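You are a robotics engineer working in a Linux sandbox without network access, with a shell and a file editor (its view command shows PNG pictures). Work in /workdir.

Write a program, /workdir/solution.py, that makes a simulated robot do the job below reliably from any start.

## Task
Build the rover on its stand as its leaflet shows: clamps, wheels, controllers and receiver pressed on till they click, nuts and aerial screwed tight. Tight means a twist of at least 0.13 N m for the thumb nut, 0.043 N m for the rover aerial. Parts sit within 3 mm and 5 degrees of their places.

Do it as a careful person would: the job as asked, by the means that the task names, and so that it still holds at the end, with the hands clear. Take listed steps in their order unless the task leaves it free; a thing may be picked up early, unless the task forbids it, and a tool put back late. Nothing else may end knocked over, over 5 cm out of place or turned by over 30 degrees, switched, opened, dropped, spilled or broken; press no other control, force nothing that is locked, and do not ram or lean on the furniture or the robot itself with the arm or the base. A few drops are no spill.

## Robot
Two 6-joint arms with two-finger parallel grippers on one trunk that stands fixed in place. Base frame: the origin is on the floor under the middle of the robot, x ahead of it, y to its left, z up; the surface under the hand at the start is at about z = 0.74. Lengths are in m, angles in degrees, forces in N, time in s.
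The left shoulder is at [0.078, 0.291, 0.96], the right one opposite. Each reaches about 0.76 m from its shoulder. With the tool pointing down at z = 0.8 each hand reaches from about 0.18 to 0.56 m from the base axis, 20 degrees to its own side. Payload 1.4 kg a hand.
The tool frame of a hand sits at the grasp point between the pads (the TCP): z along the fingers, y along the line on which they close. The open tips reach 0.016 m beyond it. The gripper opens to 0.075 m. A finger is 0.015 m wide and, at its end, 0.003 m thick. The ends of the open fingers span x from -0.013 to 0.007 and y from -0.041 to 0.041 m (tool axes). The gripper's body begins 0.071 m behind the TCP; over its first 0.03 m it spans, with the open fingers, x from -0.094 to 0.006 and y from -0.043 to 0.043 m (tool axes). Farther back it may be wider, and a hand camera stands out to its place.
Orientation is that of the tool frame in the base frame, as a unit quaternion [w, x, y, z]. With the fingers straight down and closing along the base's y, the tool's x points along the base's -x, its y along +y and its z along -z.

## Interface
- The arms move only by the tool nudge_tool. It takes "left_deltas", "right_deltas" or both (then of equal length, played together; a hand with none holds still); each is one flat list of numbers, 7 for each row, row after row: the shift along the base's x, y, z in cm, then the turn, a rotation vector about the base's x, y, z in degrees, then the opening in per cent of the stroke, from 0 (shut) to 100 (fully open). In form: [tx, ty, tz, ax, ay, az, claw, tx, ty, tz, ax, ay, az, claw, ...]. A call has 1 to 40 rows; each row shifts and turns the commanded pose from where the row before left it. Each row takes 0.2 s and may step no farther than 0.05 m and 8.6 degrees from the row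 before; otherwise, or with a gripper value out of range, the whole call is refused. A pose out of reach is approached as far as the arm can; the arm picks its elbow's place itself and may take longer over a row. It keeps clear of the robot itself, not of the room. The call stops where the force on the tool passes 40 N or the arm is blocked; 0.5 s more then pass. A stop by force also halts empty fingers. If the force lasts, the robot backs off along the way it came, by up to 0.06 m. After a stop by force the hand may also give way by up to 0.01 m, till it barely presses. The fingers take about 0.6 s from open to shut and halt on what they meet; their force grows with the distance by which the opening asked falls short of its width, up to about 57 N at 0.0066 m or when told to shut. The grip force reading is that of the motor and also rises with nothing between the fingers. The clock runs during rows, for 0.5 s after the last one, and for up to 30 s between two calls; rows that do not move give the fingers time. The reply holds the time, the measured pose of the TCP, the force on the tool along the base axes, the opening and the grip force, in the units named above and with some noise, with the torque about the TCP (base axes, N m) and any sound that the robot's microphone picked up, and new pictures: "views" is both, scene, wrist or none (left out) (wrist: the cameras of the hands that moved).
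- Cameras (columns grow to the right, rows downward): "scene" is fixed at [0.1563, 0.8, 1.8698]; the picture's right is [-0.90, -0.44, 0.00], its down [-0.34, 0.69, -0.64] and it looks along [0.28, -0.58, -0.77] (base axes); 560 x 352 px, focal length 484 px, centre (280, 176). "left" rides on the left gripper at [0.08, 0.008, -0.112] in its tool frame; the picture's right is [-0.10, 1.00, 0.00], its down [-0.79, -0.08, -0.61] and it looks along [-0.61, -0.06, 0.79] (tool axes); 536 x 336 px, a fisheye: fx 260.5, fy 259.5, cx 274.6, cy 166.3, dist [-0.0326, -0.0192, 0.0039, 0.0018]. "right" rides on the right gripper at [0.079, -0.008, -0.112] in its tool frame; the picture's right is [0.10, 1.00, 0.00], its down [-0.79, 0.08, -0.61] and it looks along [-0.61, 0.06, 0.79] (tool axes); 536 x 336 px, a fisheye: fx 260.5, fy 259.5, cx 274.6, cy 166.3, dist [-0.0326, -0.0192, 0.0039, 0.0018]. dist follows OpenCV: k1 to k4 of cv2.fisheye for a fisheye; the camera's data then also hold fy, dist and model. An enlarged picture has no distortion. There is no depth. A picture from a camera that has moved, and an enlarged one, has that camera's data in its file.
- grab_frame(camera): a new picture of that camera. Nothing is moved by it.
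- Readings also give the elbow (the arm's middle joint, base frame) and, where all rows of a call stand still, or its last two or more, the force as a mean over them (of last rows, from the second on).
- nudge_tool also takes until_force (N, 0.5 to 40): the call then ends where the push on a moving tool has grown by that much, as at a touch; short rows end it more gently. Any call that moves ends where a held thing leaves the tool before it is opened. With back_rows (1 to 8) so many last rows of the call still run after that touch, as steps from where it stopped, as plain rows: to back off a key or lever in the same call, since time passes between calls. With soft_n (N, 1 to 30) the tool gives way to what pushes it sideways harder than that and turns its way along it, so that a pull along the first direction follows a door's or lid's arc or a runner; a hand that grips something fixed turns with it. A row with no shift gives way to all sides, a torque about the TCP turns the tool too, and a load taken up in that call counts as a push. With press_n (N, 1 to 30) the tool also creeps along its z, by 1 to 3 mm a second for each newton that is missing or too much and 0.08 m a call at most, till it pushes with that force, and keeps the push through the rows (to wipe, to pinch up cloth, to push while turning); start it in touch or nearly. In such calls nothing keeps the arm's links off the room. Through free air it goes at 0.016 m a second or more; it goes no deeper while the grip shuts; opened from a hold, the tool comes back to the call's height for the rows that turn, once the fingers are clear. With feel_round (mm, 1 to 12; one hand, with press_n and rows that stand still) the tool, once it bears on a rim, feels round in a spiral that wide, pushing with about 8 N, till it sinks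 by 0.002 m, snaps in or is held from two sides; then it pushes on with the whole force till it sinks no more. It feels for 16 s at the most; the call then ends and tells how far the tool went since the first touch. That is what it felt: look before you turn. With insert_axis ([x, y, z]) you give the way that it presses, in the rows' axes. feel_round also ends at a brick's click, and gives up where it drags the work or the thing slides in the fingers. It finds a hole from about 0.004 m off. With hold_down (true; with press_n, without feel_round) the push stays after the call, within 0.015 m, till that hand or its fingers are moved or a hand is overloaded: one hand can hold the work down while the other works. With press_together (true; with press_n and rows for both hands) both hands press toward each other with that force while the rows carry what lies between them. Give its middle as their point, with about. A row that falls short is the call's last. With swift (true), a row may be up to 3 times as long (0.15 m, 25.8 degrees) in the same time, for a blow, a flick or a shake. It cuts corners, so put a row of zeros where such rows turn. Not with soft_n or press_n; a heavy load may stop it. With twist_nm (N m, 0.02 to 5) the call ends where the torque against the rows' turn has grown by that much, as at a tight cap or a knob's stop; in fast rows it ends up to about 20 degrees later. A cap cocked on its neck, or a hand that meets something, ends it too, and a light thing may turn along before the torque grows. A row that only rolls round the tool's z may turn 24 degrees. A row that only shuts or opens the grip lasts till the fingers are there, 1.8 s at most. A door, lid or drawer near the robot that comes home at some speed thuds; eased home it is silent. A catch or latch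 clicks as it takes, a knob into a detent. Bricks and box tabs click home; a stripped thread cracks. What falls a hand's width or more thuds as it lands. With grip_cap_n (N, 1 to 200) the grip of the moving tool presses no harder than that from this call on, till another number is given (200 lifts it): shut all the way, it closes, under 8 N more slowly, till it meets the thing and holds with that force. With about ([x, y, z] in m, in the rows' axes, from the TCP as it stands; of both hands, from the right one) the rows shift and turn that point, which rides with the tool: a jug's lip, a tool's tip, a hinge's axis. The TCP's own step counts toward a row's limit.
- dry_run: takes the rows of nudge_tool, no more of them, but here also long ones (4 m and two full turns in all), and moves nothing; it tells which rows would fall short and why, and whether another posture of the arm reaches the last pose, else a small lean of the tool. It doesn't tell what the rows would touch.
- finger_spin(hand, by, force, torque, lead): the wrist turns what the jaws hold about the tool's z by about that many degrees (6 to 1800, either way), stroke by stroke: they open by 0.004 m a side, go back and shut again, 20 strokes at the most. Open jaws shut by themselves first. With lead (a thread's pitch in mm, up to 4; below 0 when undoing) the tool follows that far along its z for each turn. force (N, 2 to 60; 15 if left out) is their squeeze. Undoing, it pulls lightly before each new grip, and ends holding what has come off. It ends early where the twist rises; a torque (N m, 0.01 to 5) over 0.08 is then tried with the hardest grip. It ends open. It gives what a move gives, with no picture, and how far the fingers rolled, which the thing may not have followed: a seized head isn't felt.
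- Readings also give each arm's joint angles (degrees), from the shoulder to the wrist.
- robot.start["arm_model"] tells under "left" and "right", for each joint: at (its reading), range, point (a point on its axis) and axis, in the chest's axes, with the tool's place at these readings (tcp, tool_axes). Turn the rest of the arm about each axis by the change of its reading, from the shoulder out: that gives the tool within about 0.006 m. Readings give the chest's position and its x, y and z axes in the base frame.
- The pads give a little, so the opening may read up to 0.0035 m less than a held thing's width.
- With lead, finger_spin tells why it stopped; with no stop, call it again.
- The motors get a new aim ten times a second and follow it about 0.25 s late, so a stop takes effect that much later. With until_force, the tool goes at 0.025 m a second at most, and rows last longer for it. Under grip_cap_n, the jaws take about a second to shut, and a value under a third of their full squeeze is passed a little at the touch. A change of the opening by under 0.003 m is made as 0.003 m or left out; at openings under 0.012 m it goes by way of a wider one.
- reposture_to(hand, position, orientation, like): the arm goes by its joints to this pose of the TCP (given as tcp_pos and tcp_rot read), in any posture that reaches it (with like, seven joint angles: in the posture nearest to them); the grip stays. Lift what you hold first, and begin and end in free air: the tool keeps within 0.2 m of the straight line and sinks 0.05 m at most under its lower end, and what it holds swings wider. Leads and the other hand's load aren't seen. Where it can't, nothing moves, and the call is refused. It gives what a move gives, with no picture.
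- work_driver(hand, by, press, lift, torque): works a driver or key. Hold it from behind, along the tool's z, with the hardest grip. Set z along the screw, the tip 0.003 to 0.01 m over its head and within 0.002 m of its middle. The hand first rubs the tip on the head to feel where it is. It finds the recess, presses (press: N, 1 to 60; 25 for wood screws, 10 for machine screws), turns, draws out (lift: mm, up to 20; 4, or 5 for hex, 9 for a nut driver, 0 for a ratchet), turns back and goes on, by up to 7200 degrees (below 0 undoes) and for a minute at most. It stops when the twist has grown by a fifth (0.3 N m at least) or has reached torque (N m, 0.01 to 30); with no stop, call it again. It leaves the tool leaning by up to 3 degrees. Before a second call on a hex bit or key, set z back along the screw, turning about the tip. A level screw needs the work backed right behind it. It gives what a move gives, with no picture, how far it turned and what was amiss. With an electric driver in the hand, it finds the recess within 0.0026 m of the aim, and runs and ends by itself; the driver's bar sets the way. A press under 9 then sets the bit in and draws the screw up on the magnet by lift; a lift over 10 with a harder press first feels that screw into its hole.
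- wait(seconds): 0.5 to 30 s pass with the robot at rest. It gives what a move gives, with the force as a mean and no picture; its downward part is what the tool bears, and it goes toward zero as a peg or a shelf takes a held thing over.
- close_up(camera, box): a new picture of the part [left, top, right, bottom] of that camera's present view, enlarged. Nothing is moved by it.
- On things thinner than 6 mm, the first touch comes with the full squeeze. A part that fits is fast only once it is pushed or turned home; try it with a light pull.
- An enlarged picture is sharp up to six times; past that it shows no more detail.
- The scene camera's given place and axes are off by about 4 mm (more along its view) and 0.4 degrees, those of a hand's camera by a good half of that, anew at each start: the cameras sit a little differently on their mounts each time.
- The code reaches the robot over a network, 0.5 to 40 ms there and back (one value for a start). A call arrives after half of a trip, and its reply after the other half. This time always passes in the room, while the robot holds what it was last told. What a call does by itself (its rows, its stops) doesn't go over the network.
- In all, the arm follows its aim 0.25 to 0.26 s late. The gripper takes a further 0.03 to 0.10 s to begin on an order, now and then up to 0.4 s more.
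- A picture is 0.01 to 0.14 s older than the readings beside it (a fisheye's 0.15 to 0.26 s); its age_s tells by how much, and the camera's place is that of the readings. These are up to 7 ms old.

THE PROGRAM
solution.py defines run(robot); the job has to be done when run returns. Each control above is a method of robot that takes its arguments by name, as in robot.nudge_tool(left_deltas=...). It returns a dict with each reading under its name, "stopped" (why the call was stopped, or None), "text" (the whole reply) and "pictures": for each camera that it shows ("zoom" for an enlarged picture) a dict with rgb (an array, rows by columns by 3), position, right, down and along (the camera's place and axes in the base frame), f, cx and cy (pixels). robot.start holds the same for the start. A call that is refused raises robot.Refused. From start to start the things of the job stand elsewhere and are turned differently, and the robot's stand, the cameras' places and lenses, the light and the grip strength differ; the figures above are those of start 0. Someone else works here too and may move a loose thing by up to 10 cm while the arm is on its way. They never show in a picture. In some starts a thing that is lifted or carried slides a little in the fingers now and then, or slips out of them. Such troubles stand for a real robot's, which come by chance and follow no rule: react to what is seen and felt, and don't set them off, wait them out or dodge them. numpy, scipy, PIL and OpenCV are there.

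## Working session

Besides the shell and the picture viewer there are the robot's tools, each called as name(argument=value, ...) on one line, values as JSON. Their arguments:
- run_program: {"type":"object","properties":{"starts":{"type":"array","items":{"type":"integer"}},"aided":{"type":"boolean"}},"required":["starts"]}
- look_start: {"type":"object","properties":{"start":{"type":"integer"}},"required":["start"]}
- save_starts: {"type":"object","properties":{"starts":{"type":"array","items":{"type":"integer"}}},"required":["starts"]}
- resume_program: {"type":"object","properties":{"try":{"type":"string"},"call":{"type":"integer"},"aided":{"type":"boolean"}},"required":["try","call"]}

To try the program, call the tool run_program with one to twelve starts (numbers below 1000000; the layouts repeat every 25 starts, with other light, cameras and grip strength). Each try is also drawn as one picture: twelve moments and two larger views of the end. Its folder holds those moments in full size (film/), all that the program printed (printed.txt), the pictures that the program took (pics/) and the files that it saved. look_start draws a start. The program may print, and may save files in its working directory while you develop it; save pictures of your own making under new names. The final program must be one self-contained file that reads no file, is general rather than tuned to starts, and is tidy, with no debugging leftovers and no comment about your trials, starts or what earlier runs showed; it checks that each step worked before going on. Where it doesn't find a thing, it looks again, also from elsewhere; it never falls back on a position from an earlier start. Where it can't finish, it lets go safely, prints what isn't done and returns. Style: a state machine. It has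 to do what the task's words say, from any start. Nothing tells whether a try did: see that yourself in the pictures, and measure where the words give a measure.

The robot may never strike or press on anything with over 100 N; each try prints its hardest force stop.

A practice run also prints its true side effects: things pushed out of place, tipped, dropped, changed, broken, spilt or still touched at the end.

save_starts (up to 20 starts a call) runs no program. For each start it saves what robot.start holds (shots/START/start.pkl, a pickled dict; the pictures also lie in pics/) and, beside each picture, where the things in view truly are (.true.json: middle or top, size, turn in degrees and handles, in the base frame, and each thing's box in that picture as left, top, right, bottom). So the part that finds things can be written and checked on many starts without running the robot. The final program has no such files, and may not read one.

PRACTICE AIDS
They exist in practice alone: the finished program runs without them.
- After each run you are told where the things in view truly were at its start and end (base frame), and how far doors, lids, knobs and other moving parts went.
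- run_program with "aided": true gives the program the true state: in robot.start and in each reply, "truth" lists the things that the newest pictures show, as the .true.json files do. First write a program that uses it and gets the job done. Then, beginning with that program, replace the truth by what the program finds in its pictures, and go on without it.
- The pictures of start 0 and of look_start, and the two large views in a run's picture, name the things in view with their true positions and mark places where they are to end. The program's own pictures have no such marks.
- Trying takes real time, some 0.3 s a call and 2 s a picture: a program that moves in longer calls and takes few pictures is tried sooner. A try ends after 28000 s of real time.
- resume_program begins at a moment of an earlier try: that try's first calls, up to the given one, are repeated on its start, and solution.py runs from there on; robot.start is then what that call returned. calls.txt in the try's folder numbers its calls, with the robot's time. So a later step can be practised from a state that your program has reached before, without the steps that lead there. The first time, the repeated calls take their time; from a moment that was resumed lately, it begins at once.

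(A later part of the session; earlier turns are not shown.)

```bash
cd /workdir; cat src/i_machine.py; cat src/g_job.py
```

```text
from h_skills import *  #dev


# ---------------------------------------------------------------- the state machine

MOST_STATES_A_STEP = 60
MOST_FASTENINGS = 4


class Builder(Handler):
    """Each state is a method that does one stage of the work and returns the name of the next state."""

    def __init__(self, robot):
        super().__init__(robot)
        self.state, self.visits, self.tidied = 'survey', 0, []
        self.seat = self.carry = self.fitting = self.watcher = self.chosen = self.last_seen = None
        self.fastenings = self.searches = 0

    def run(self):
        while self.state != 'end':
            self.visits += 1
            if self.visits == MOST_STATES_A_STEP:
                self.state = 'finish'
            say('STATE', self.state, self.seat and self.seats.index(self.seat), self.seat and self.seat.name); checkpoint(self, self.state)  #dev
            try:
                self.state = getattr(self, 'do_' + self.state)()
            except (Trouble, self.robot.Refused) as trouble:
                say('TROUBLE', trouble)  #dev
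                print(f'Setback: {trouble}')
                self.state = 'recover' if self.visits < MOST_STATES_A_STEP else 'end'
        undone = [seat.name for seat in self.seats if not seat.done]
        print('Not done: ' + ', '.join(undone) if undone else 'The rover is built.')

    def forget(self, thing):
        self.things.remove(thing)
        self.last_seen, self.chosen = thing.pose[:3, 3], None
        if thing.home in self.things and not any(t.home is thing.home for t in self.loose(thing.name)):
            self.things.remove(thing.home)
        return 'search'

    def do_survey(self):
        self.look_from_above()
        if not self.frame:
            self.look_from_above()
        return 'calibrate' if self.frame else 'finish'

    def do_calibrate(self):
        for arm in self.arms:
            if len(arm.calibration.sights) < 4 and self.calibrate(arm) < 4 and self.calibrate(arm) < 2:
                return 'finish'
        self.sweep(KINDS)
        return 'tidy'

    def do_tidy(self):
        """While the chassis is bare, parts are dragged clear that could not be reached later."""
        self.visits, self.searches = 0, 0
        parts = [t for t in self.things if t.name in GRIPS and t.rest is not None and t.name != 'wheel']
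        for thing in sorted(parts, key=lambda t: stretch(t.pose[:3, 3])):
            if self.tidied.count(thing.name) < 8 and self.awkward(thing):
                self.tidied.append(thing.name)
                self.chosen = thing
                return 'drag'
        return 'choose'

    def do_choose(self):
        self.seat = next((seat for seat in self.seats if not seat.done), None)
        self.visits, self.fastenings, self.searches, self.chosen = 0, 0, 0, None
        for arm in self.arms:
            arm.tried = []
        return 'plan' if self.seat else 'finish'

    def do_search(self):
        names = [self.seat.name] if self.seat else self.missing()
        if self.last_seen is not None:
            self.look_round(self.last_seen)
        self.last_seen, self.searches = None, self.searches + 1
        if self.searches % 2 == 0:
            self.sweep(names)
        if set(names) & set(self.missing()):
            self.look_from_above()
        self.sweep(names)
        return 'plan' if not self.seat or self.loose(self.seat.name) else 'finish'

    def do_plan(self):
        if not self.seat:
            return 'tidy'
        parts = self.loose(self.seat.name)
        if not parts:
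            return 'search'
        self.carry = self.chosen and self.route([self.chosen], self.seat) or self.route(parts, self.seat)
        if not self.carry:
            self.chosen = min(parts, key=lambda t: stretch(t.pose[:3, 3]))
            lying = all(t.rest is not None for t in parts)
            return 'drag' if lying and any(target.can_take(self.arms) for target in self.targets(self.seat)) else 'finish'
        thing, inspected = self.carry.take.thing, self.carry.take.thing is self.chosen
        say('   ROUTE', self.carry.arm.hand, self.carry.take.width / MM, 'staged' if self.carry.staged else '', self.carry.cost, thing.pose[:3, 3] / MM)  #dev
        self.chosen = thing
        return 'take' if inspected and thing.spread < 3 else 'inspect'

    def do_inspect(self):
        return 'plan' if self.inspect(self.chosen, self.carry) else self.forget(self.chosen)

    def do_drag(self):
        if self.chosen.spread > 3:
            return 'plan' if self.inspect(self.chosen) else self.forget(self.chosen)
        self.drag(self.chosen)
        return self.forget(self.chosen)

    def do_take(self):
        if not self.take(self.carry.arm, self.carry.take):
            return self.forget(self.chosen)
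        return 'stage' if self.carry.staged else 'fit'

    def do_stage(self):
        self.lay_down(self.carry.arm, self.carry.leave)
        self.chosen.home, self.chosen.rest = None, KINDS[self.chosen.name].rests[0]
        return 'plan'

    def do_fit(self):
        arm, seat = self.carry.arm, self.seat
        self.fitting = fitting = Fitting(arm, seat, self.carry.leave.part, self.base_of(seat).pose)
        arm.clicked = False
        self.insert(fitting)
        if seat.finish == 'click' and not arm.clicked:
            arm.press(arm.pose, -fitting.way, fitting.thing.pose[:3, 3])
        if seat.finish == 'screw':
            fitting.start_thread()
        if seat.name == 'wheel':
            arm.sag = arm.sag * (1, 0, 1) - MM * fitting.way
        seat.thing, seat.fast, self.watcher, self.fitting = arm.load, arm.clicked or seat.finish == 'rest', arm, None
        arm.tried = []
        self.let_go(arm, self.carry.leave.opening, self.chassis)
        return 'check'

    def do_check(self):
        seat, thing = self.seat, self.seat.thing
        misfit = self.misfit(seat, self.watcher)
        for arm, M in [] if misfit else self.viewpoints(move(thing.pose, SURFACES[thing.name][::9]), thing)[:4]:
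            if not misfit:
                self.travel(arm, M, 2)
                misfit = self.misfit(seat, arm)
        if not misfit and not (seat.fast and seat.finish != 'rest'):
            seat.thing = None
            return self.forget(thing)
        proud, aside, lean = misfit or (0, 0, 0)
        spent = self.fastenings == MOST_FASTENINGS
        slack = 1.8 if spent or seat.finish != 'rest' else 1
        if (seat.fast or spent) and abs(proud) < 2.4 * slack and aside < 2.6 * slack and lean < 4.5 * slack:
            return 'accept'
        if proud < 18 and aside < 10 and not spent:
            return 'fasten'
        if seat.fast and seat.finish != 'rest':
            return 'finish'
        thing.put(thing.pose)
        thing.home, thing.rest, seat.thing, self.chosen, self.fastenings = None, None, None, thing, 0
        return 'plan'

    def do_accept(self):
        seat = self.seat
        if not seat.fast:
            print(f'The {seat.name} is in its place, but it was not felt or heard to go home.')
        seat.thing.put(self.base_of(seat).pose @ seat.home, self.chassis)
        seat.done = True
        self.frame += [seat.thing] if seat.name == 'deck' else []
        return 'choose'

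    def do_fasten(self):
        seat = self.seat
        self.fastenings += 1
        if seat.finish == 'screw':
            self.watcher, seat.fast = self.screw(seat)
        elif seat.finish == 'squeeze' and self.fastenings != 3:
            self.watcher = self.squeeze(seat)
        else:
            self.watcher = self.poke(seat, (2, 4) if seat.finish == 'rest' else PRESSES)
        seat.fast |= seat.finish != 'screw' and self.watcher.clicked
        return 'check'

    def do_recover(self):
        """Frees the hands: a part that is still held goes back to where it was taken, or to its staging place."""
        if min(len(arm.calibration.sights) for arm in self.arms) < 4:
            return 'survey'
        arm, fitting, self.fitting = self.carry and self.carry.arm, self.fitting, None
        if arm and arm.load:
            thing = arm.load
            arm.send([], 3)
            if arm.width < 0.55 * self.carry.take.width:
                thing.put(thing.pose)
                arm.load, thing.home = None, None
                self.back_off()
                return self.forget(thing)
            if fitting and fitting.height() < self.seat.rim + 0.004:
                arm.line(nudged(arm.pose, fitting.way * (self.seat.rim + 0.006 - fitting.height())), 0.005)
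            if self.carry.staged:
                return 'stage'
            self.lay_down(arm, self.carry.take)
        else:
            self.back_off()
        return 'check' if self.seat and self.seat.thing else 'plan'

    def back_off(self):
        for arm in self.arms:
            if arm.pose[2, 3] < TABLE + 0.12 and not arm.load:
                arm.open_to(min(arm.width + 0.008, STROKE))
                arm.line(nudged(arm.pose, HOVER * way_out(arm.pose)), 0.008, 2)

    def do_finish(self):
        for arm in self.arms:
            if arm.load:
                self.lay_down(arm, self.carry.leave if self.carry.staged else self.carry.take)
        self.back_off()
        for arm in self.arms:
            self.park(arm)
        return 'end'


def run(robot):
    Builder(robot).run()
from f_plan import *  #dev


# ---------------------------------------------------------------- the job

PARK = np.array([0, -50, 110, 85, 90, 0.0])
STANCES = ((25, 0, 0), (25, 0, 70), (35, 35, 30), (55, 0, 0), (40, 0, 0, 0.22), (35, -35, -30), (25, 0, -70), (10, 0, 0))
SEARCH_ORDER = (('chassis',), ('rack',), ('holder', 'deck', 'battery'),
                ('clamp', 'motor', 'nut', 'controller', 'receiver', 'wheel', 'aerial'))
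SWEEP = [(x, y) for i, y in enumerate((-0.09, -0.27, -0.45, 0.09, 0.27, 0.45)) for x in (0.38, 0.55, 0.72)[::(-1) ** i]]
THREADS = {'nut': SimpleNamespace(length=4.6, pitch=0.8, tight=0.13, grip=50),
           'aerial': SimpleNamespace(length=4.6, pitch=0.8, tight=0.043, grip=28)}


class Seat:
    """A part's place on its base. The part comes from the side way, can first touch at the height rim (mm), is in
    its seat below the height inside, and is then left to rest, pressed till it clicks, poked or squeezed home, or
    screwed down."""

    def __init__(self, name, base, home, rim, inside, finish='rest', way=(0, 0, 1), poses=None):
        self.name, self.base, self.home, self.poses = name, base, home, poses or [home]
        self.rim, self.inside, self.finish, self.way = rim * MM, inside * MM, finish, np.array(way, float)
        self.sway = ((0,), (0,))
        self.thing, self.fast, self.done = None, False, False


def motor_seat(x, side):
    """A motor comes down a little too far out, to pass the socket, and then moves in, to pass the wall."""
    seat = Seat('motor', 'chassis', shift(x, side * 35.4, 10) @ pose(rz(90 * side) @ ry(90)), SOCKET_TOP, 2.5)
    seat.sway = ((16.5, 18.5), (-0.6, 1.4))
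    return seat


def clamp_seat(x):
    """A clamp is held with a finger under it, so it is left with its peg half in, leaning away from the hand."""
    poses = [shift(x, 0, SOCKET_TOP - 3.8) @ pose(ry(10) @ rx(side)) @ shift(z=12) @ CROSS for side in (-4, 4)]
    return Seat('clamp', 'chassis', shift(x, 0, SOCKET_TOP) @ CROSS, 5, 1.8, 'poke', poses=poses)


def wheel_seat(x, side):
    """A wheel is slid onto its shaft with a finger behind it, for which there is room only a little short of home."""
    home = shift(x, side * 63, 10) @ pose(rz(90 - 90 * side) @ rx(-90))
    return Seat('wheel', 'chassis', home, 10, 3.5, 'squeeze', (0, side, 0), [shift(y=2 * side) @ home])


def screw_seat(name, x, foot, top):
    """A threaded part is left where its thread begins."""
    start = foot + THREADS[name].length
    return Seat(name, 'deck', shift(x, 0, foot), top - start, (top - start) / 2, 'screw', poses=[shift(x, 0, start)])


def leaflet():
    """The steps in the leaflet's order; within a step, the far places come first."""
    corners = list(itertools.product((AXLE, -AXLE), (1, -1)))
    return [*[motor_seat(x, s) for x, s in corners], clamp_seat(AXLE), clamp_seat(-AXLE),
            *[wheel_seat(x, s) for x, s in corners],
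            Seat('battery', 'chassis', np.eye(4), 5.4, 2.7),
            Seat('deck', 'chassis', shift(z=POST_TOP), STUD_TOP - POST_TOP, 3),
            *[screw_seat('nut', x, DECK_FLOOR, STUD_TOP - POST_TOP) for x in (POST, -POST)],
            *[Seat('controller', 'deck', shift(x, 0, DECK_FLOOR + 1) @ CROSS, 3.3, 2.3, 'click') for x in (CONTROLLER_X, -CONTROLLER_X)],
            Seat('receiver', 'deck', shift(RECEIVER_X, 0, DECK_FLOOR + 1) @ CROSS, 3.3, 2.3, 'click'),
            screw_seat('aerial', MAST, MAST_FOOT, MAST_TOP)]


class Workbench:
    """The two arms and what is known of the things before them, with the basic moves and looks."""

    def __init__(self, robot):
        self.robot, self.arms = robot, [Arm(hand, robot) for hand in SIDE]
        self.arms[0].other, self.arms[1].other = self.arms[::-1]
        self.things, self.frame, self.seats = [], [], leaflet()

    @property
    def chassis(self):
        return self.frame[0]

    def loose(self, name):
        return [t for t in self.things if t.name == name and t.parent is None]

    def missing(self):
        return [name for name in KINDS if sum(t.name == name for t in self.things) < KINDS[name].count]

    def points(self, without=None):
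        return np.vstack([move(t.pose, SURFACES[t.name]) for t in self.things if t is not without and t.parent not in self.arms])

    def later_points(self, thing):
        """What will stand round a part by its turn: all that does now, and the parts fitted earlier with their ways in."""
        earlier = itertools.takewhile(lambda seat: seat.name != thing.name, self.seats)
        return np.vstack([self.points(thing)] + [
            move(self.chassis.pose @ nudged(seat.home, d * seat.way), SURFACES[seat.name])
            for seat in earlier if seat.base == 'chassis' and not seat.done for d in (0, 0.02 * (1 - seat.way[2]))])

    def bodies(self, view, *without):
        """All that may hide something in a view."""
        back = inv(view.pose)
        near = [t for t in self.things if t not in without
                and view.inside(view.pixel(move(back @ t.pose, SURFACES[t.name][::5])), -10).any()]
        hands = []
        if hasattr(view, 'arm'):
            other = view.arm.other
            hands = [(fingers(round(view.width, 4)), view.tool), (fingers(round(other.width, 4)), back @ other.pose)]
        return [(t.solids, back @ t.pose) for t in near] + hands

    # ------------------------------------------------------------ moving

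    def travel(self, arm, M, still=1):
        """Goes to M by the joints, with the other arm out of the way."""
        self.park(arm.other)
        self.swing(arm, M, still)

    def park(self, arm):
        if np.abs(inverse(arm.hand, arm.aim) - PARK).max() > 15:
            self.swing(arm, arm.at(PARK), 0)

    def swing(self, arm, M, still):
        """Keeps hand and load high enough over all that stands on the table."""
        shape = hand_shape(STROKE)[2]
        if arm.load:
            shape = np.vstack([shape, move(arm.load.local, SURFACES[arm.load.name][::10])])
        ceiling = max(TABLE + HEADROOM, self.points()[:, 2].max() + 0.02 if self.things else 0)
        start, end = arm.q, arm.joints(M)
        path = []
        for q in np.linspace(start, end, int(np.abs(end - start).max() / 6) + 2):
            P = arm.at(q)
            P = nudged(P, UP * max(0, ceiling - move(P, shape)[:, 2].min()))
            path.append(arm.at(np.clip(arm.joints(P), LOW, HIGH)))
        arm.sag = arm.sag / 2
        arm.follow(path + [M], still)

    def viewpoint(self, arm, target, lean, side=0.0, roll=0.0, distance=0.11):
        """A tool pose that shows the target, leaned as asked or as much more as the arm's reach needs."""
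        for more in range(0, 60, 5):
            R = tool_axes(heading(target - shoulder(arm.hand)), lean + more, side) @ rz(roll)
            M = pose(R, target - distance * R[:, 2])
            M[2, 3] += max(0, TABLE + HEADROOM - move(M, hand_shape(STROKE)[2])[:, 2].min())
            if arm.room(M) > 4:
                return M
        return None

    def openness(self, arm, M, points, without=None):
        """The share of the points that nothing hides from the hand's camera at the tool pose M."""
        back = inv(M @ arm.mount)
        points = move(back, points)
        bodies = [(t.solids, back @ t.pose) for t in self.things if t is not without and t.parent not in self.arms]
        return np.mean(cast(bodies, points / points[:, 2:])[0] > points[:, 2] - 2 * MM)

    def viewpoints(self, points, without=None, distance=0.11):
        """The arms and tool poses that show the points, best first."""
        found, target = [], points.mean(0)
        for arm, (side, roll) in itertools.product(self.arms, ((0, 0), (0, 90), (0, -90), (30, 0), (-30, 0))):
            M = self.viewpoint(arm, target, 20, side, roll, distance)
            if M is not None:
                far = np.linalg.norm(target - shoulder(arm.hand))
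                found.append((self.openness(arm, M, points, without) - (abs(roll) + abs(side)) / 600 - far, arm, M))
        return [f[1:] for f in sorted(found, key=lambda f: -f[0])]

    # ------------------------------------------------------------ looking

    def sight_chassis(self, view, tries=12):
        """The chassis's pose as a hand's view shows it, or None. The arm's calibration learns from the sight."""
        calibration, known = view.arm.calibration, self.chassis.pose
        solids = self.chassis.solids + [s.moved(t.local) for t in self.frame[1:] for s in t.solids]
        guess, others = inv(view.pose) @ known, self.bodies(view, *self.frame)
        covariance = 2 * calibration.doubt(view, known)
        fit = locate(view, solids, guess, covariance + doubt([0.1] * 3 + [0.4] * 3), others, tries)
        if fit.found < 0.6:
            fit = max(fit, locate(view, solids, guess, covariance + doubt([0.7] * 3 + [3] * 3), others, 60), key=Fit.merit)
        trace('chassis', view, fit, solids, others, guess)  #dev
        if fit.found < 0.45:
            return None
        calibration.add(view, known, fit)
        view.pose = calibration.camera(view)
        return view.pose @ fit.pose

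    def measure_camera(self, arm):
        """Finds how the camera sits on the hand from how it sees the fingers."""
        arm.open_to(0.03)
        view = arm.look(move(arm.pose, np.array([0, 0, -0.005])), 0.04)
        solids = fingers(round(view.width, 4), 'grey')
        fit = locate(view, solids, view.tool, doubt([0.2, 0.2, 0.2, 2, 2, 4], inv(view.tool)))
        trace('fingers', view, fit, solids, (), view.tool)  #dev
        arm.open_to(STROKE, 3)
        if fit.found > 0.4:
            tip = np.array([0, 0, 0.01])
            arm.calibration.camera_shift = tip - move(inv(view.tool) @ fit.pose, tip)

    def calibrate(self, arm):
        """Looks at the chassis from many sides; returns how often it was found."""
        target = move(self.chassis.pose, np.array([0, 0, 0.01]))
        stances = [M for M in (self.viewpoint(arm, target, *stance) for stance in STANCES) if M is not None]
        seen = 0
        for i, M in enumerate(stances):
            self.travel(arm, M, 2)
            if i == 0:
                self.measure_camera(arm)
            seen += self.sight_chassis(arm.look(target, 0.125), 150 if seen < 3 else 40) is not None
        return seen

    def add(self, thing):
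        """Notes a thing with what it holds. The wheels stand in their racks as they will sit on that side of the rover."""
        self.things.append(thing)
        say('   found', thing.name, thing.pose[:3, 3] / MM, thing.merit)  #dev
        if thing.name == 'chassis':
            thing.put(pose(rz(heading(thing.pose[:, 0])), (*thing.pose[:2, 3], TABLE + STAND)))
            self.frame = [thing]
        for name, M in CONTENTS.get(thing.name, []):
            if name in self.missing():
                if name == 'wheel' and thing.pose[1, 3] < self.chassis.pose[1, 3]:
                    M = M @ pose(ry(180))
                self.things.append(Thing(name, thing.pose @ M))
                self.things[-1].home = thing

    def discover(self, view):
        """Notes all missing things that a view shows."""
        for names in SEARCH_ORDER:
            if self.frame or 'chassis' in names:
                for thing in detect(view, [n for n in names if n in self.missing()], self.things, self.bodies(view)):
                    self.add(thing)

    def look_from_above(self):
        for arm in self.arms:
            self.park(arm)
        view = overview(self.robot)
        keep(f'overview{len(self.things) or ""}', (view.rgb, view.f, view.centre, view.pose))  #dev
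        self.discover(view)

    def look_round(self, point, radius=0.06):
        """Looks for missing things round a point on the table, with a hand's camera."""
        point = np.r_[point[:2], TABLE + 0.008]
        ring = np.array([point + r * radius * rz(a)[:, 0] for r in (0.3, 1) for a in range(0, 360, 30)])
        for arm, M in self.viewpoints(ring, distance=0.18)[:1]:
            arm.claw = 100.0
            self.travel(arm, M, 2)
            view = arm.look(point, 0.17)
            trace('round', view, Fit(inv(view.pose) @ self.chassis.pose), self.chassis.solids[:2], (), inv(view.pose) @ self.chassis.pose)  #dev
            self.discover(view)

    def sweep(self, names):
        """Looks over the whole table, patch by patch, until none of these kinds is missing."""
        for x, y in SWEEP:
            if set(names) & set(self.missing()):
                self.look_round((x, self.chassis.pose[1, 3] + y))

    # ------------------------------------------------------------ planning

    def staging_places(self, thing):
        """Poses on free parts of the table where a part can be laid down to be taken anew."""
        shape, around = SURFACES[thing.name][::7], cKDTree(self.points(thing)[:, :2])
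        sort, middle, places = KINDS[thing.name], self.chassis.pose[1, 3], []
        for yaw in range(0, 20 if thing.name in THREADS else sort.period, 20):
            spots = [pose(rz(yaw), (x, middle + y, TABLE)) @ sort.rests[0]
                     for x in np.arange(0.32, 0.57, 0.04) for y in np.arange(-0.42, 0.33, 0.04)]
            places += [M for M in spots if around.query(move(M, shape)[:, :2], distance_upper_bound=0.022)[0].min() > 1]
        return places[::1 + len(places) // 250]

    def base_of(self, seat):
        return next(t for t in self.frame if t.name == seat.base)

    def targets(self, seat):
        M, around = self.base_of(seat).pose, self.points(seat.thing)
        return [Station(seat.name, M @ P, around, M[:3, :3] @ seat.way, turning=seat.finish == 'screw') for P in seat.poses]

    def sources(self, things, skews, around=None):
        """The stations of loose parts; at a skew, the shutting fingers are left to turn the part by that much."""
        return [Station(t.name, t.pose @ level(t.pose) @ pose(rz(skew)) @ inv(level(t.pose)),
                        self.points(t) if around is None else around, thing=t, skewed=skew != 0)
                for t in things for skew in skews if not (skew and t.home)]

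    def awkward(self, thing):
        """Whether a loose part will be out of reach by its turn, or in the way before it."""
        later = self.later_points(thing)
        if cKDTree(later[len(self.points(thing)):]).query(move(thing.pose, SURFACES[thing.name]))[0].min() < 4 * MM:
            return True
        return not any(station.can_take(self.arms) for station in self.sources([thing], (0, -15, 15), later))

    def by_stage(self, sources, targets):
        """The best carry of a part to a staging place from which it can go to one of the targets."""
        thing, found = sources[0].thing, []
        around = self.points(thing)
        stages = [Station(thing.name, P, around, UP) for P in self.staging_places(thing)]
        costs = [hope(self.arms, sources, [s]) + hope(self.arms, [s], targets) for s in stages]
        for i in np.argsort(costs)[:min(np.isfinite(costs).sum(), 12)]:
            first = best_carry(self.arms, sources, [stages[i]])
            second = first and best_carry(self.arms, [Station(thing.name, stages[i].pose, around)], targets)
            if second:
                first.cost, first.staged = first.cost + second.cost, True
                found.append(first)
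            if len(found) == 4:
                break
        return cheapest(found)

    def route(self, things, seat):
        """The next carry toward a seat: straight there if one grip suits both ends, else to a staging place."""
        targets = self.targets(seat)
        for skews in ((0,), (-15, 15), (-30, 30)):
            sources = [s for s in self.sources(things, skews) if s.can_take(self.arms)]
            direct = [s for s in sources if s.thing.rest is not None or s.thing.home]
            best = best_carry(self.arms, direct, targets) if direct else None
            if best and best.cost < 4:
                return best
            for source in sorted(sources, key=lambda s: min(s.strain(arm).min() for arm in self.arms)):
                best = cheapest([best, self.by_stage([source], targets)])
                if best:
                    return best
        return None
```

```bash
cd /workdir; cat src/f_plan.py; cat src/b_models.py
```

```text
from e_world import *  #dev


# ---------------------------------------------------------------- grips and where the hand fits

PAD = np.array([0, 0, 11 * MM])
LEANS = range(-30, 56, 5)
HOVER, HEADROOM = 0.045, 0.095
FIRST_TURN = 45
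FINGERTIP = np.array([(x, y, 16) for x in (-5.6, 6) for y in (-2.8, 2.8)]) * MM
FINGER_FACE = np.array([(x, 0, z) for z in np.arange(-5, 16.1) for x in np.linspace(6, np.interp(z, (-5.5, 16), (-22, -5.6)), 7)]) * MM


def pinches(sites, width, leans=LEANS, cost=0.0, yaws=(0, 180)):
    """Ways to pinch a lying part. A site has the closing line as its y, and its origin where the fingertips end."""
    found = []
    for site, lean, yaw in itertools.product(sites, leans, yaws):
        R, a = tool_axes(yaw, lean), np.radians(abs(lean))
        M = site @ pose(R, UP * (5 * np.cos(a) + 6 * np.sin(a)) * MM - R @ PAD)
        found.append(SimpleNamespace(pose=M, width=width * MM, cost=cost + abs(lean - 15) / 100))
    return found


def about_x(height, angle):
    return shift(z=height) @ pose(rx(angle))


def shaft_pinches():
    """Pinches of a motor's shaft, each as near to the collar as the outline of the fingers allows."""
    grips = pinches([about_x(9.9, roll) @ shift(z=-5.5) for roll in range(-40, 50, 10)], 5, range(-30, 31, 10))
    for grip in grips:
        x, y, z = move(grip.pose, FINGER_FACE).T / MM
        grip.pose = shift(20.3 - x[np.hypot(y, z - 9.9) < 4].min()) @ grip.pose
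    return grips


CROSS = pose(rz(90))
GRIPS = {
    'motor': shaft_pinches()
    + pinches([about_x(9.9, roll) @ shift(-13, 0, -3) for roll in range(-30, 31, 10)], 20, range(-30, 51, 10), 0.5)
    + pinches([shift(-8, 0, 5) @ CROSS], 41.1, cost=1),
    'clamp': pinches([shift(x, -4.2, 2.5) for x in (-32, -26, -16, 16, 26, 32)], 8.4, range(-35, 51, 5)),
    'wheel': pinches([shift(x, 0, 36) for x in (-8, 0, 8)], 20),
    'battery': pinches([shift(0, 0, 8)], 34.8) + pinches([shift(x, 0, 8) for x in (-22, 22)], 34.8, cost=1)
    + pinches([shift(0, 0, 8) @ CROSS], 69.8, cost=2),
    'deck': pinches([shift(0, 0, 1.8)], 52) + pinches([shift(x, 0, 1.8) for x in (-30, 30)], 52, cost=0.5)
    + pinches([shift(x, 0, 1.8) for x in (-65, 65)], 52, cost=1.5),
    'nut': pinches([shift(z=5.5)], 19.6, yaws=(0,)),
    'controller': pinches([shift(z=10.3) @ CROSS], 26.9) + pinches([shift(z=10.3)], 19.6, cost=0.3),
    'receiver': pinches([shift(z=6.5) @ CROSS], 33.8) + pinches([shift(z=6.5)], 21.8, cost=0.3),
    'aerial': pinches([shift(z=15)], 12.2, yaws=(0,)),
}
TURNS = {'motor': 4, 'clamp': 2, 'battery': 2, 'controller': 2, 'nut': 24, 'aerial': 24}


@functools.lru_cache
def likenesses(name):
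    """The turns of a part that leave it looking the same."""
    n = TURNS.get(name, 1)
    return np.array([pose(rz(360 * k / n)) for k in range(n)])


@functools.lru_cache
def grip_poses(name):
    """The tool's pose in the part's frame, for each likeness and grip."""
    return likenesses(name)[:, None] @ inv(KINDS[name].rests[0]) @ np.array([grip.pose for grip in GRIPS[name]])


def way_out(T):
    """The direction in which open fingers come to and leave the tool pose T."""
    d = UP - T[..., 2:3, 1] * T[..., :3, 1] - 0.2 * T[..., :3, 2]
    return d / np.linalg.norm(d, axis=-1, keepdims=True)


@functools.lru_cache(64)
def hand_shape(width):
    """The hand's faces and corners; its body counts as some millimetres larger than it is."""
    solids = fingers(width) + PALM
    extra = np.array([0, 0.5, 2] * 2 + [4] * len(PALM)) * MM
    return (np.vstack([s.normals for s in solids]), np.concatenate([s.offsets + e for s, e in zip(solids, extra)]),
            np.vstack([s.corners for s in solids]), np.repeat(extra, 8))


def distances(T, width, points):
    """How far the hand keeps from each of the points; 1 for those well beside or before it."""
    normals, offsets, corners, _ = hand_shape(round(width, 3))
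    local, found = move(inv(T), points), np.ones(len(points))
    near = (np.abs(local[:, 1]) < corners[:, 1].max() + 0.008) & (local[:, 2] < 0.024)
    found[near] = (local[near] @ normals.T - offsets).reshape(near.sum(), len(offsets) // 6, 6).max(2).min(1)
    return found


def clearance(T, width, points):
    """How far the hand keeps from the points and from the table."""
    _, _, corners, extra = hand_shape(round(width, 3))
    return distances(T, width, points).min(initial=(move(T, corners)[:, 2] - extra).min() - TABLE)


def wrist_clear(arm, T, points):
    frames = links(arm.hand, inverse(arm.hand, T))
    joints = np.array([move(frames[2], np.array([-ELBOW_STEP, 0, FORE - 0.06])), frames[3][:3, 3], frames[4][:3, 3]])
    low = joints[joints[:, 2] < points[:, 2].max(initial=0) + 0.047]
    return joints[:, 2].min() > TABLE + 0.047 and all(np.linalg.norm(points - j, axis=1).min() > 0.047 for j in low)


class Station:
    """A part's pose, where it is to be taken or left (along way_in), with what stands round it. Rates the grips there."""

    def __init__(self, name, M, around, way_in=None, thing=None, skewed=False, turning=False):
        self.name, self.pose, self.around, self.way_in, self.thing, self.turning = name, M, around, way_in, thing, turning
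        self.tools, self.own, self.known = M @ grip_poses(name), move(thing.pose if thing else M, SURFACES[name]), {}
        self.slacks = ((3, 0), (1.5, 0.3)) if way_in is not None else ((14, 1), (9, 1.3)) if skewed else ((7, 0), (4, 0.3), (2.5, 0.8))

    def strain(self, arm):
        """For each likeness and grip, the arm's strain; where it cannot get there, it is infinite."""
        if arm not in self.known:
            T = self.tools
            room = np.minimum(arm.room(T), arm.room(nudged(T, HOVER * way_out(T))) + 1)
            lowest = (T[..., 2, :3] @ hand_shape(0.01)[2].T - hand_shape(0.01)[3]).min(-1) + T[..., 2, 3]
            cost = np.where((room > 1) & (lowest > TABLE), arm.strain(T, room), np.inf)
            self.known[arm] = np.maximum(cost, np.roll(cost, FIRST_TURN // 15, 0)) if self.turning else cost
        return self.known[arm]

    def space(self, v, g):
        """The widest opening that there is room for, and the cost of how tight it is; or None."""
        if (v, g) not in self.known:
            T, width = self.tools[v, g], GRIPS[self.name][g].width
            around = self.around[np.abs(self.around - T[:3, 3] + 0.09 * T[:3, 2]).max(1) < 0.15]
            points, self.known[v, g] = np.vstack([around, self.own]), None
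            shut = [(nudged(T, d * (UP if self.way_in is None else self.way_in)), width, around) for d in (0, 0.012)]
            for slack, cost in self.slacks:
                opening, least = min(width + 2 * slack * MM, STROKE), 2.5 * MM
                for trial in shut + [(nudged(T, d * way_out(T)), opening, points) for d in (0, 0.01, 0.025, HOVER)]:
                    least = min(least, clearance(*trial)) if least > 0.6 * MM else least
                if least > 0.6 * MM:
                    self.known[v, g] = opening, cost + 0.5 * (2.5 - least / MM)
                    break
        return self.known[v, g]

    def hold(self, arm, g):
        """The best way for the arm to have grip g here, or None."""
        strain = self.strain(arm)[:, g]
        for v in np.argsort(strain)[:min(np.isfinite(strain).sum(), 10)]:
            if self.space(v, g) and wrist_clear(arm, self.tools[v, g], self.around):
                opening, cost = self.space(v, g)
                return SimpleNamespace(thing=self.thing, tool=self.tools[v, g], part=self.pose @ likenesses(self.name)[v],
                                       width=GRIPS[self.name][g].width, opening=opening, cost=cost + strain[v])
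        return None

    def can_take(self, arms):
        return any(self.hold(arm, g) for arm in arms for g in np.argsort(self.strain(arm).min(0)))


def cheapest(options):
    return min((option for option in options if option), key=lambda option: option.cost, default=None)


def hopes(arms, sources, targets):
    """For each way to pair them, the least that each grip can cost, going by the arms' reach alone."""
    own = np.array([grip.cost for grip in GRIPS[sources[0].name]])
    return [(own + source.strain(arm).min(0) + target.strain(arm).min(0), arm, source, target)
            for arm, source, target in itertools.product(arms, sources, targets)]


def hope(arms, sources, targets):
    return min(costs.min() for costs, *_ in hopes(arms, sources, targets))


def best_carry(arms, sources, targets):
    """The best way for one arm to carry a part from one of the sources to one of the targets, or None."""
    options = [(cost, g, *pair) for costs, *pair in hopes(arms, sources, targets) for g, cost in enumerate(costs)]
    best = None
    for least, g, arm, source, target in sorted(options, key=lambda option: option[0]):
        if least >= (best.cost - 0.1 if best else np.inf):
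            break
        leave = target.hold(arm, g)
        take = leave and source.hold(arm, g)
        if take:
            cost = GRIPS[source.name][g].cost + take.cost + leave.cost
            best = cheapest([best, SimpleNamespace(arm=arm, take=take, leave=leave, cost=cost, staged=False)])
    return best


POKES = np.array([pose(tool_axes(yaw, lean) @ rz(roll)) for yaw, lean, roll in itertools.product(
    range(-90, 91, 15), (0, 10, 20, 30, 40, 45, 50, 55, 60, 65, 70, 80), (0, -60, 60, -90, 90))])
WIGGLES = np.array([pose(turn_matrix(v)) for v in itertools.product((0, -1.5, 1.5), repeat=3)])


def fingertip_on(tools, point, push):
    """The tool poses, shifted so that the shut fingers touch the point with what is foremost along push."""
    tips = FINGERTIP @ tools[:, :3, :3].transpose(0, 2, 1)
    touching = np.exp((tips @ push - (tips @ push).max(1, keepdims=True)) / (0.4 * MM))[..., None]
    return nudged(tools, point - tools[:, :3, 3] - (tips * touching).sum(1) / touching.sum(1))


def pokes(arms, point, push, around, force, margin=2.5 * MM):
    """The arms and poses in which shut fingers can press on a point along the direction push, best first."""
    tools = fingertip_on(POKES[POKES[:, :3, 2] @ push > 0.3], point, push)
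    around, found = around[np.linalg.norm(around - point, axis=1) < 0.32], []
    for arm in arms:
        rooms = np.minimum(arm.room(tools), arm.room(nudged(tools, -0.025 * push)))
        for T, room in zip(tools[rooms > 2], rooms[rooms > 2]):
            pushed, excess = arm.straightest(T, push, point, force) if force > 5 else (push, 0)
            slant = np.linalg.norm(np.cross(pushed, push)) / force
            found.append((arm.strain(T, room) + 1 - T[:3, 2] @ push + 0.3 * abs(T[2, 1]) + 2 * slant + 3 * excess, arm, T))
    for _, arm, T in sorted(found, key=lambda f: f[0]):
        if all(clearance(nudged(T, -d * push), 0.0, around) > margin for d in (0, 0.012, 0.025)) and wrist_clear(arm, T, around):
            yield arm, T


def vice(hub, yaw, lean, tilt, aside):
    """A grip with one finger on the inside of the chassis's wall, that far aside from a wheel's axis, and the other on
    the wheel, whose outer face is at hub. Returns the tool's pose on the chassis, the width, and how far off the axis it presses."""
    side, R = np.sign(hub[1]), tool_axes(yaw, lean, tilt)
    outward, face = side * R[:, 1], FINGER_FACE @ R.T
    place = np.array([hub[0] + aside, 0, 9 * MM]) - (face[-4, 0], 0, face[:, 2].min())
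    place[1] = side * (WALL_INSIDE * MM - (side * face[face[:, 2] + place[2] < WALL_TOP * MM, 1]).max())
    widths = (hub[1] - place[1] - face[:, 1]) / outward[1]
    off_axis = np.linalg.norm((place + face + widths[:, None] * outward - hub)[:, ::2], axis=1)
    width = widths[off_axis < max(24 * MM, off_axis.min() + MM)].max()
    return pose(R, place + outward * width / 2), width, off_axis[np.abs(widths - width) < 0.2 * MM].min()


def vices(arms, base, hub, around):
    """The arms, tool poses and openings with which the fingers can squeeze a wheel home against the wall, best first."""
    found = []
    for yaw, lean, tilt, aside in itertools.product((-24, -18, -12, 12, 18, 24), range(-20, 51, 10), (-3, 0, 3, 6), range(15, 31, 3)):
        side = np.sign(hub[1])
        T, width, off_axis = vice(hub, yaw, lean, side * tilt, side * np.sign(yaw) * aside * MM)
        for arm in arms:
            room = arm.room(np.array([base @ T, nudged(base @ T, HOVER * way_out(base @ T))])).min()
            if room > 1 and off_axis < 14 * MM:
                found.append((arm.strain(base @ T, room) + off_axis / (4 * MM) + abs(yaw) / 40, arm, base @ T, width + 5 * MM))
    around = around[np.linalg.norm(around - move(base, hub), axis=1) < 0.3]
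    for _, arm, T, opening in sorted(found, key=lambda f: f[0]):
        if all(clearance(nudged(T, d * way_out(T)), opening, around) > 1.2 * MM for d in (0, 0.01, 0.025)) and wrist_clear(arm, T, around):
            yield arm, T, opening


def glide(arm, T, points, around, least):
    """Tool poses that keep the fingertip on each of the points in turn, turning a little where hand or joints
    would run short of room; or None."""
    path = []
    for point in points:
        tools = fingertip_on(WIGGLES @ T, point, -UP)
        near = around[distances(tools[0], 0.0, around) < 0.012]
        ease = np.minimum([clearance(M, 0.0, near) / MM for M in tools], np.minimum(2 * arm.room(tools) - 5, 3))
        if ease.max() < least:
            return None
        T = tools[ease.argmax()]
        path.append(T)
    return path


def longest_run(free):
    """The longest run of true entries, counted downward round a ring."""
    count, best = len(free), []
    for first in range(count):
        run = list(itertools.takewhile(lambda v: free[v], ((first - k) % count for k in range(count))))
        best = max(best, run, key=len)
    return best


def best_arc(arms, station):
    """An arm and its tool poses along the longest clockwise turn of a part on its stud."""
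    options = [(longest_run(station.strain(arm)[:, g] < 1.1), arm, g) for arm in arms for g in range(station.tools.shape[1])]
    best = (None, [])
    for run, arm, g in sorted(options, key=lambda option: -len(option[0])):
        if len(run) > len(best[1]):
            run = longest_run([v in run and bool(station.space(v, g)) and station.space(v, g)[1] < 0.8
                               and wrist_clear(arm, station.tools[v, g], station.around) for v in range(len(station.tools))])
            best = max(best, (arm, station.tools[run, g]), key=lambda b: len(b[1]))
    return best


def depth_in(points, shape):
    """How far each of the points lies inside the outline that a shape has from above."""
    hull = cv2.convexHull((shape[:, :2] / MM).astype(np.float32))
    return np.array([cv2.pointPolygonTest(hull, (float(x), float(y)), True) for x, y in points[:, :2] / MM]) * MM


def top_spots(thing):
    """Some points, spread over a part's top, that a fingertip can rest on."""
    shape = move(thing.pose, SURFACES[thing.name])
    body = max(thing.solids, key=lambda s: np.ptp(s.corners, axis=0).prod() / len(s.corners) ** 0.5)
    corners = move(thing.pose, body.corners)
    spots = corners.mean(0) + np.array(list(itertools.product(range(-46, 47, 2), range(-46, 47, 2), [0]))) * MM
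    spots, chosen = spots[depth_in(spots, corners) > 2.8 * MM], [corners.mean(0)]
    for _ in range(12):
        chosen.append(spots[cKDTree(chosen).query(spots)[0].argmax()])
    return np.array([(*p[:2], shape[np.linalg.norm((shape - p)[:, :2], axis=1) < 6 * MM, 2].max(initial=TABLE)) for p in chosen])


def drag_spots(thing, tops, angle):
    """Where a fingertip can move a part toward a heading, each with a cost and the force to bear down with: behind the
    part and below its top, or else on its top, so far back that the table's friction cannot tip it."""
    shape, ahead = move(thing.pose, SURFACES[thing.name]), rz(angle)[:, 0]
    line = shape.mean(0) - np.arange(0, 0.11, MM)[:, None] * ahead
    behind = line[np.argmax(depth_in(line, shape) < -7 * MM)]
    away = np.linalg.norm((shape - behind)[:, :2], axis=1)
    top = shape[away < away.min() + 6 * MM, 2].max()
    found = [(cost, (*behind[:2], max(top - depth * MM, TABLE + 4 * MM)), 0.0) for depth, cost in ((9, 0), (5, 0.4))]
    firm = depth_in(tops + (tops[:, 2:] - TABLE) * ahead, shape[shape[:, 2] < TABLE + 0.008])
    return found + [(4 - 0.3 * min(firm[k] / MM, 9), tuple(tops[k]), 2.5) for k in np.argsort(-firm)[:6] if firm[k] > -3 * MM]


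def best_drag(arms, thing, around, later):
    """An arm, the tool poses along which its shut fingers drag a part to a nearer or freer place, away from what
    stands round it now and later, and the force to bear down with; or None."""
    shape, tops = move(thing.pose, SURFACES[thing.name]), top_spots(thing)
    middle, present, future = shape.mean(0), cKDTree(around[:, :2]), cKDTree(later[:, :2])
    around = around[np.linalg.norm(around - middle, axis=1) < 0.35]
    least, options = min(present.query(shape[::3, :2])[0].min() - 0.5 * MM, 5 * MM), []

    def badness(way):
        room = future.query(shape[::3, :2] + way[:2])[0].min()
        return 30 * max(stretch(middle + way) - 0.58, 0) - 30 * min(room, 0.035) + 2 * np.linalg.norm(way)

    @functools.cache
    def starts(spot, tight):
        found = itertools.islice(pokes(arms, np.array(spot), -UP, around, 2, (-8 if tight else 2.5) * MM), 5)
        return [(arm, glide(arm, T, np.array([spot] * 6), around, -np.inf)[-1]) for arm, T in found]

    for angle in range(0, 360, 15):
        spots = drag_spots(thing, tops, angle)
        for way in np.outer((0.03, 0.06, 0.09, 0.12), rz(angle)[:, 0]):
            free = all(present.query(shape[::3, :2] + k * way[:2])[0].min() > least for k in np.linspace(0.1, 1, 10))
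            gain = badness(0 * way) - badness(way)
            if free and within_reach(middle + 1.2 * way) and gain > -0.3:
                options += [(10 * (gain < 0.4) - gain + cost + 1.5 * tight, way, spot, force, tight)
                            for cost, spot, force in spots for tight in (False, True)]
    for _, way, spot, force, tight in sorted(options, key=lambda option: option[0]):
        for arm, T in starts(spot, tight):
            path = glide(arm, T, np.linspace(spot, spot + way, int(np.linalg.norm(way) / 0.006) + 1), around, -2.5 if tight else 1.5)
            if path:
                return arm, np.array(path), force
    return None
from a_geometry import *  #dev


# ---------------------------------------------------------------- solid models

class Solid:
    """A convex body between two matching polygons. An unseen one only hides and blocks."""

    def __init__(self, lower, upper, paint, seen=True):
        lower, upper = np.array(lower, float) * MM, np.array(upper, float) * MM
        n = len(lower)
        i = np.arange(n)
        j = (i + 1) % n
        self.corners = np.vstack([lower, upper])
        self.centre = self.corners.mean(0)
        self.radius = np.linalg.norm(self.corners - self.centre, axis=1).max()
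        caps = [np.cross(p - p.mean(0), p[j] - p.mean(0)).sum(0) for p in (lower, upper)]
        normals = np.vstack([caps, np.cross(upper[j] - lower, upper - lower[j])])
        normals /= np.linalg.norm(normals, axis=1)[:, None]
        anchors = np.vstack([lower[0], upper[0], lower])
        self.normals = normals * np.sign(((anchors - self.centre) * normals).sum(1))[:, None]
        self.offsets = (anchors * self.normals).sum(1)
        self.edges = np.vstack([np.c_[i, j, 0 * i, 2 + i], np.c_[n + i, n + j, 0 * i + 1, 2 + i],
                                np.c_[j, n + j, 2 + i, 2 + j]])
        self.sharp = (normals[self.edges[:, 2]] * normals[self.edges[:, 3]]).sum(1) ** 2 < 0.72
        self.paint, self.seen = paint, seen

    def moved(self, M):
        return Solid(*np.split(move(M, self.corners) / MM, 2), self.paint, self.seen)


def span(half, at=0.0):
    return at - half, at + half


def taper(lower, upper, zs, paint, seen=True):
    """A body between two upright rectangles, each given as (xs, ys)."""
    rings = [[(xs[0], ys[0], z), (xs[1], ys[0], z), (xs[1], ys[1], z), (xs[0], ys[1], z)]
             for (xs, ys), z in zip((lower, upper), zs)]
    return Solid(*rings, paint, seen)


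def box(xs, ys, zs, paint, seen=True):
    return taper((xs, ys), (xs, ys), zs, paint, seen)


def rod(radii, zs, paint, x=0.0, sides=24, seen=True):
    a = np.arange(sides) * 2 * np.pi / sides
    rings = [np.c_[x + r * np.cos(a), r * np.sin(a), 0 * a + z] for r, z in zip(np.broadcast_to(radii, 2), zs)]
    return Solid(*rings, paint, seen)


def fence(x, inner, outer, zs, paint, y=0.0):
    return ([box(span(outer[0], x), (y + s * inner[1], y + s * outer[1]), zs, paint) for s in (-1, 1)]
            + [box((x + s * inner[0], x + s * outer[0]), span(outer[1], y), zs, paint) for s in (-1, 1)])


AXLE, POST, POST_TOP, STUD_TOP, SOCKET_TOP = 62.1, 43.55, 33.2, 44.9, 20.35
WALL_INSIDE, WALL_TOP = 49.3, 15.6
DECK_FLOOR, MAST, MAST_FOOT, MAST_TOP = 3.0, 73.1, 8.2, 14.7
CONTROLLER_X, RECEIVER_X = 15.95, -71.45


def chassis_model():
    solids = [box(span(91.8), span(52.07), (-2.6, 0), 'dark'), box((-92, -88.3), span(51.9), (0, 6.4), 'orange'),
              *fence(0, (35.5, 18), (37.7, 20.2), (0, 5.4), 'dark')]
    for s in (-1, 1):
        wall = (s * WALL_INSIDE, s * 52.07)
        solids += [box(span(AXLE - 4.6), wall, (0, WALL_TOP), 'dark'),
                   *fence(s * AXLE, (7.46, 3.1), (10.04, 6.04), (0, SOCKET_TOP), 'dark'),
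                   rod(4.55, (0, POST_TOP), 'brass', s * POST, 6),
                   rod(2.5, (POST_TOP, STUD_TOP - 1.5), 'steel', s * POST),
                   rod((2.5, 1.5), (STUD_TOP - 1.5, STUD_TOP), 'steel', s * POST),
                   box(span(25.9), (s * 52.7, s * 59.9), (-32.5, 4.7), 'wood'),
                   box((s * 92.2, s * 98.4), span(16.9), (-32.5, 4.7), 'wood')]
        for e in (-1, 1):
            solids += [box((e * (AXLE + 4.6), e * 88), wall, (0, WALL_TOP), 'dark'),
                       box(span(4.6, e * AXLE), wall, (0, 5), 'dark')]
            solids += [box((e * AXLE + k * 10.43, e * AXLE + k * 13), (s * 6.5, s * WALL_INSIDE), (0, 7), 'dark')
                       for k in (-1, 1)]
    return solids


MODELS = {
    'chassis': chassis_model(),
    'motor': [rod((9, 10), (-28.5, -27.5), 'black'), rod(10, (-27.5, -24.7), 'black'), rod(10, (-24.7, -19.6), 'steel'),
              rod(10, (-19.6, -9.7), 'red'), rod(10, (-9.7, -3.6), 'steel'),
              box(span(9.85), span(9.85), (-3.6, 12.6), 'brass'), rod(3.5, (12.6, 18), 'brass'),
              rod(2.5, (18, 27), 'steel'), rod((2.5, 1.5), (27, 28.5), 'steel')],
    'clamp': [box(span(37.9), span(7.85), (0, 8.4), 'orange'), box(span(3), span(7.2), (-11, 0), 'orange'),
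              taper((span(1.9), span(6)), (span(3), span(7.2)), (-12, -11), 'orange')],
    'wheel': [rod(27.5, span(7.9), 'black', sides=48), rod(18.9, span(10.05), 'yellow', sides=36),
              *[rod((27, 25.1), (s * 7.9, s * 10), 'black', sides=48) for s in (-1, 1)]],
    'battery': [box(span(34.9), span(17.4), (0, 18.7), 'blue')],
    'deck': [box(span(88), span(26), (0, DECK_FLOOR), 'blue'),
             *[box(span(88), (s * 23.7, s * 26), (DECK_FLOOR, 9.5), 'blue') for s in (-1, 1)],
             *[s for x in (CONTROLLER_X, -CONTROLLER_X) for s in fence(x, (11.35, 15.85), (13.6, 18.1), (DECK_FLOOR, 7.3), 'blue')],
             *fence(RECEIVER_X, (10.85, 17.3), (13.05, 19.55), (DECK_FLOOR, 7.3), 'blue'),
             *[rod(3, (0.01, DECK_FLOOR + 0.01), 'hole', s * POST) for s in (-1, 1)],
             rod(6.5, (DECK_FLOOR, MAST_FOOT), 'brass', MAST, 6), rod(2.5, (MAST_FOOT, MAST_TOP - 1.5), 'steel', MAST),
             rod((2.5, 1.5), (MAST_TOP - 1.5, MAST_TOP), 'steel', MAST)],
    'nut': [rod(9.8, (0.5, 12.5), 'red'), rod(2.85, (1, 12.52), 'hole')],
    'controller': [box(span(15.45), span(10.7), (0, 7.1), 'red'), box(span(13.45), span(9.8), (7.1, 8.7), 'steel'),
                   *[box(span(0.47, 3.71 * k), span(9.8), (8.7, 16.4), 'steel') for k in np.arange(-3.5, 4)]],
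    'receiver': [box(span(16.9), span(10.9), (0, 13.7), 'dark'), box((-14.95, 6), span(9), (13.7, 13.72), 'white')],
    'aerial': [rod(6.1, (0, 25), 'black'), rod((6.1, 4.3), (25, 30), 'black'), rod((4.3, 3.5), (30, 81), 'black'),
               rod((3.5, 2), (81, 83), 'black')],
    'holder': [box(span(20), span(20), (0, 2.7), 'wood'), *fence(0, (7.8, 7.8), (12.2, 12.2), (2.7, 13.9), 'wood')],
    'rack': [box((-33, 139), span(48), (0, 5), 'wood'), *fence(73, (8.3, 4.4), (15, 11), (5, 16.7), 'wood'),
             rod(2.2, (5, 14), 'wood', 122, 8),
             *[s for y in (-26, 26) for s in fence(0, (22, 11.5), (25.5, 15), (5, 10), 'wood', y)]],
}
CONTENTS = {'rack': [('wheel', pose(rx(-90), (0, y * MM, 32.3 * MM))) for y in (-26, 26)],
            'holder': [('aerial', shift(z=2.7))]}

FINGER = [((-5.6, 6), (0, 2.8), 16), ((-22, 6), (0, 6.4), -5.5), ((-40.5, 6), (0.85, 15.8), -30),
          ((-94, 6), (3, 27), -70)]
PALM = [box((-100, 6.5), span(45), (-102, -70), 'finger', False),
        box((-100, -14), span(30), (-200, -102), 'finger', False),
        box((-14, 80), span(14), (-136, -124), 'finger', False),
        box(span(14, 84), span(22), (-132, -104), 'finger', False)]


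@functools.lru_cache(64)
def fingers(width, paint='finger'):
    """The two fingers in the tool's frame, at an opening given in metres."""
    sides = [[((xs, [s * (y + width / MM / 2) for y in ys]), z) for xs, ys, z in FINGER] for s in (-1, 1)]
    return [taper(a[0], b[0], (a[1], b[1]), paint, b[1] > -40) for rings in sides for a, b in zip(rings, rings[1:])]
```

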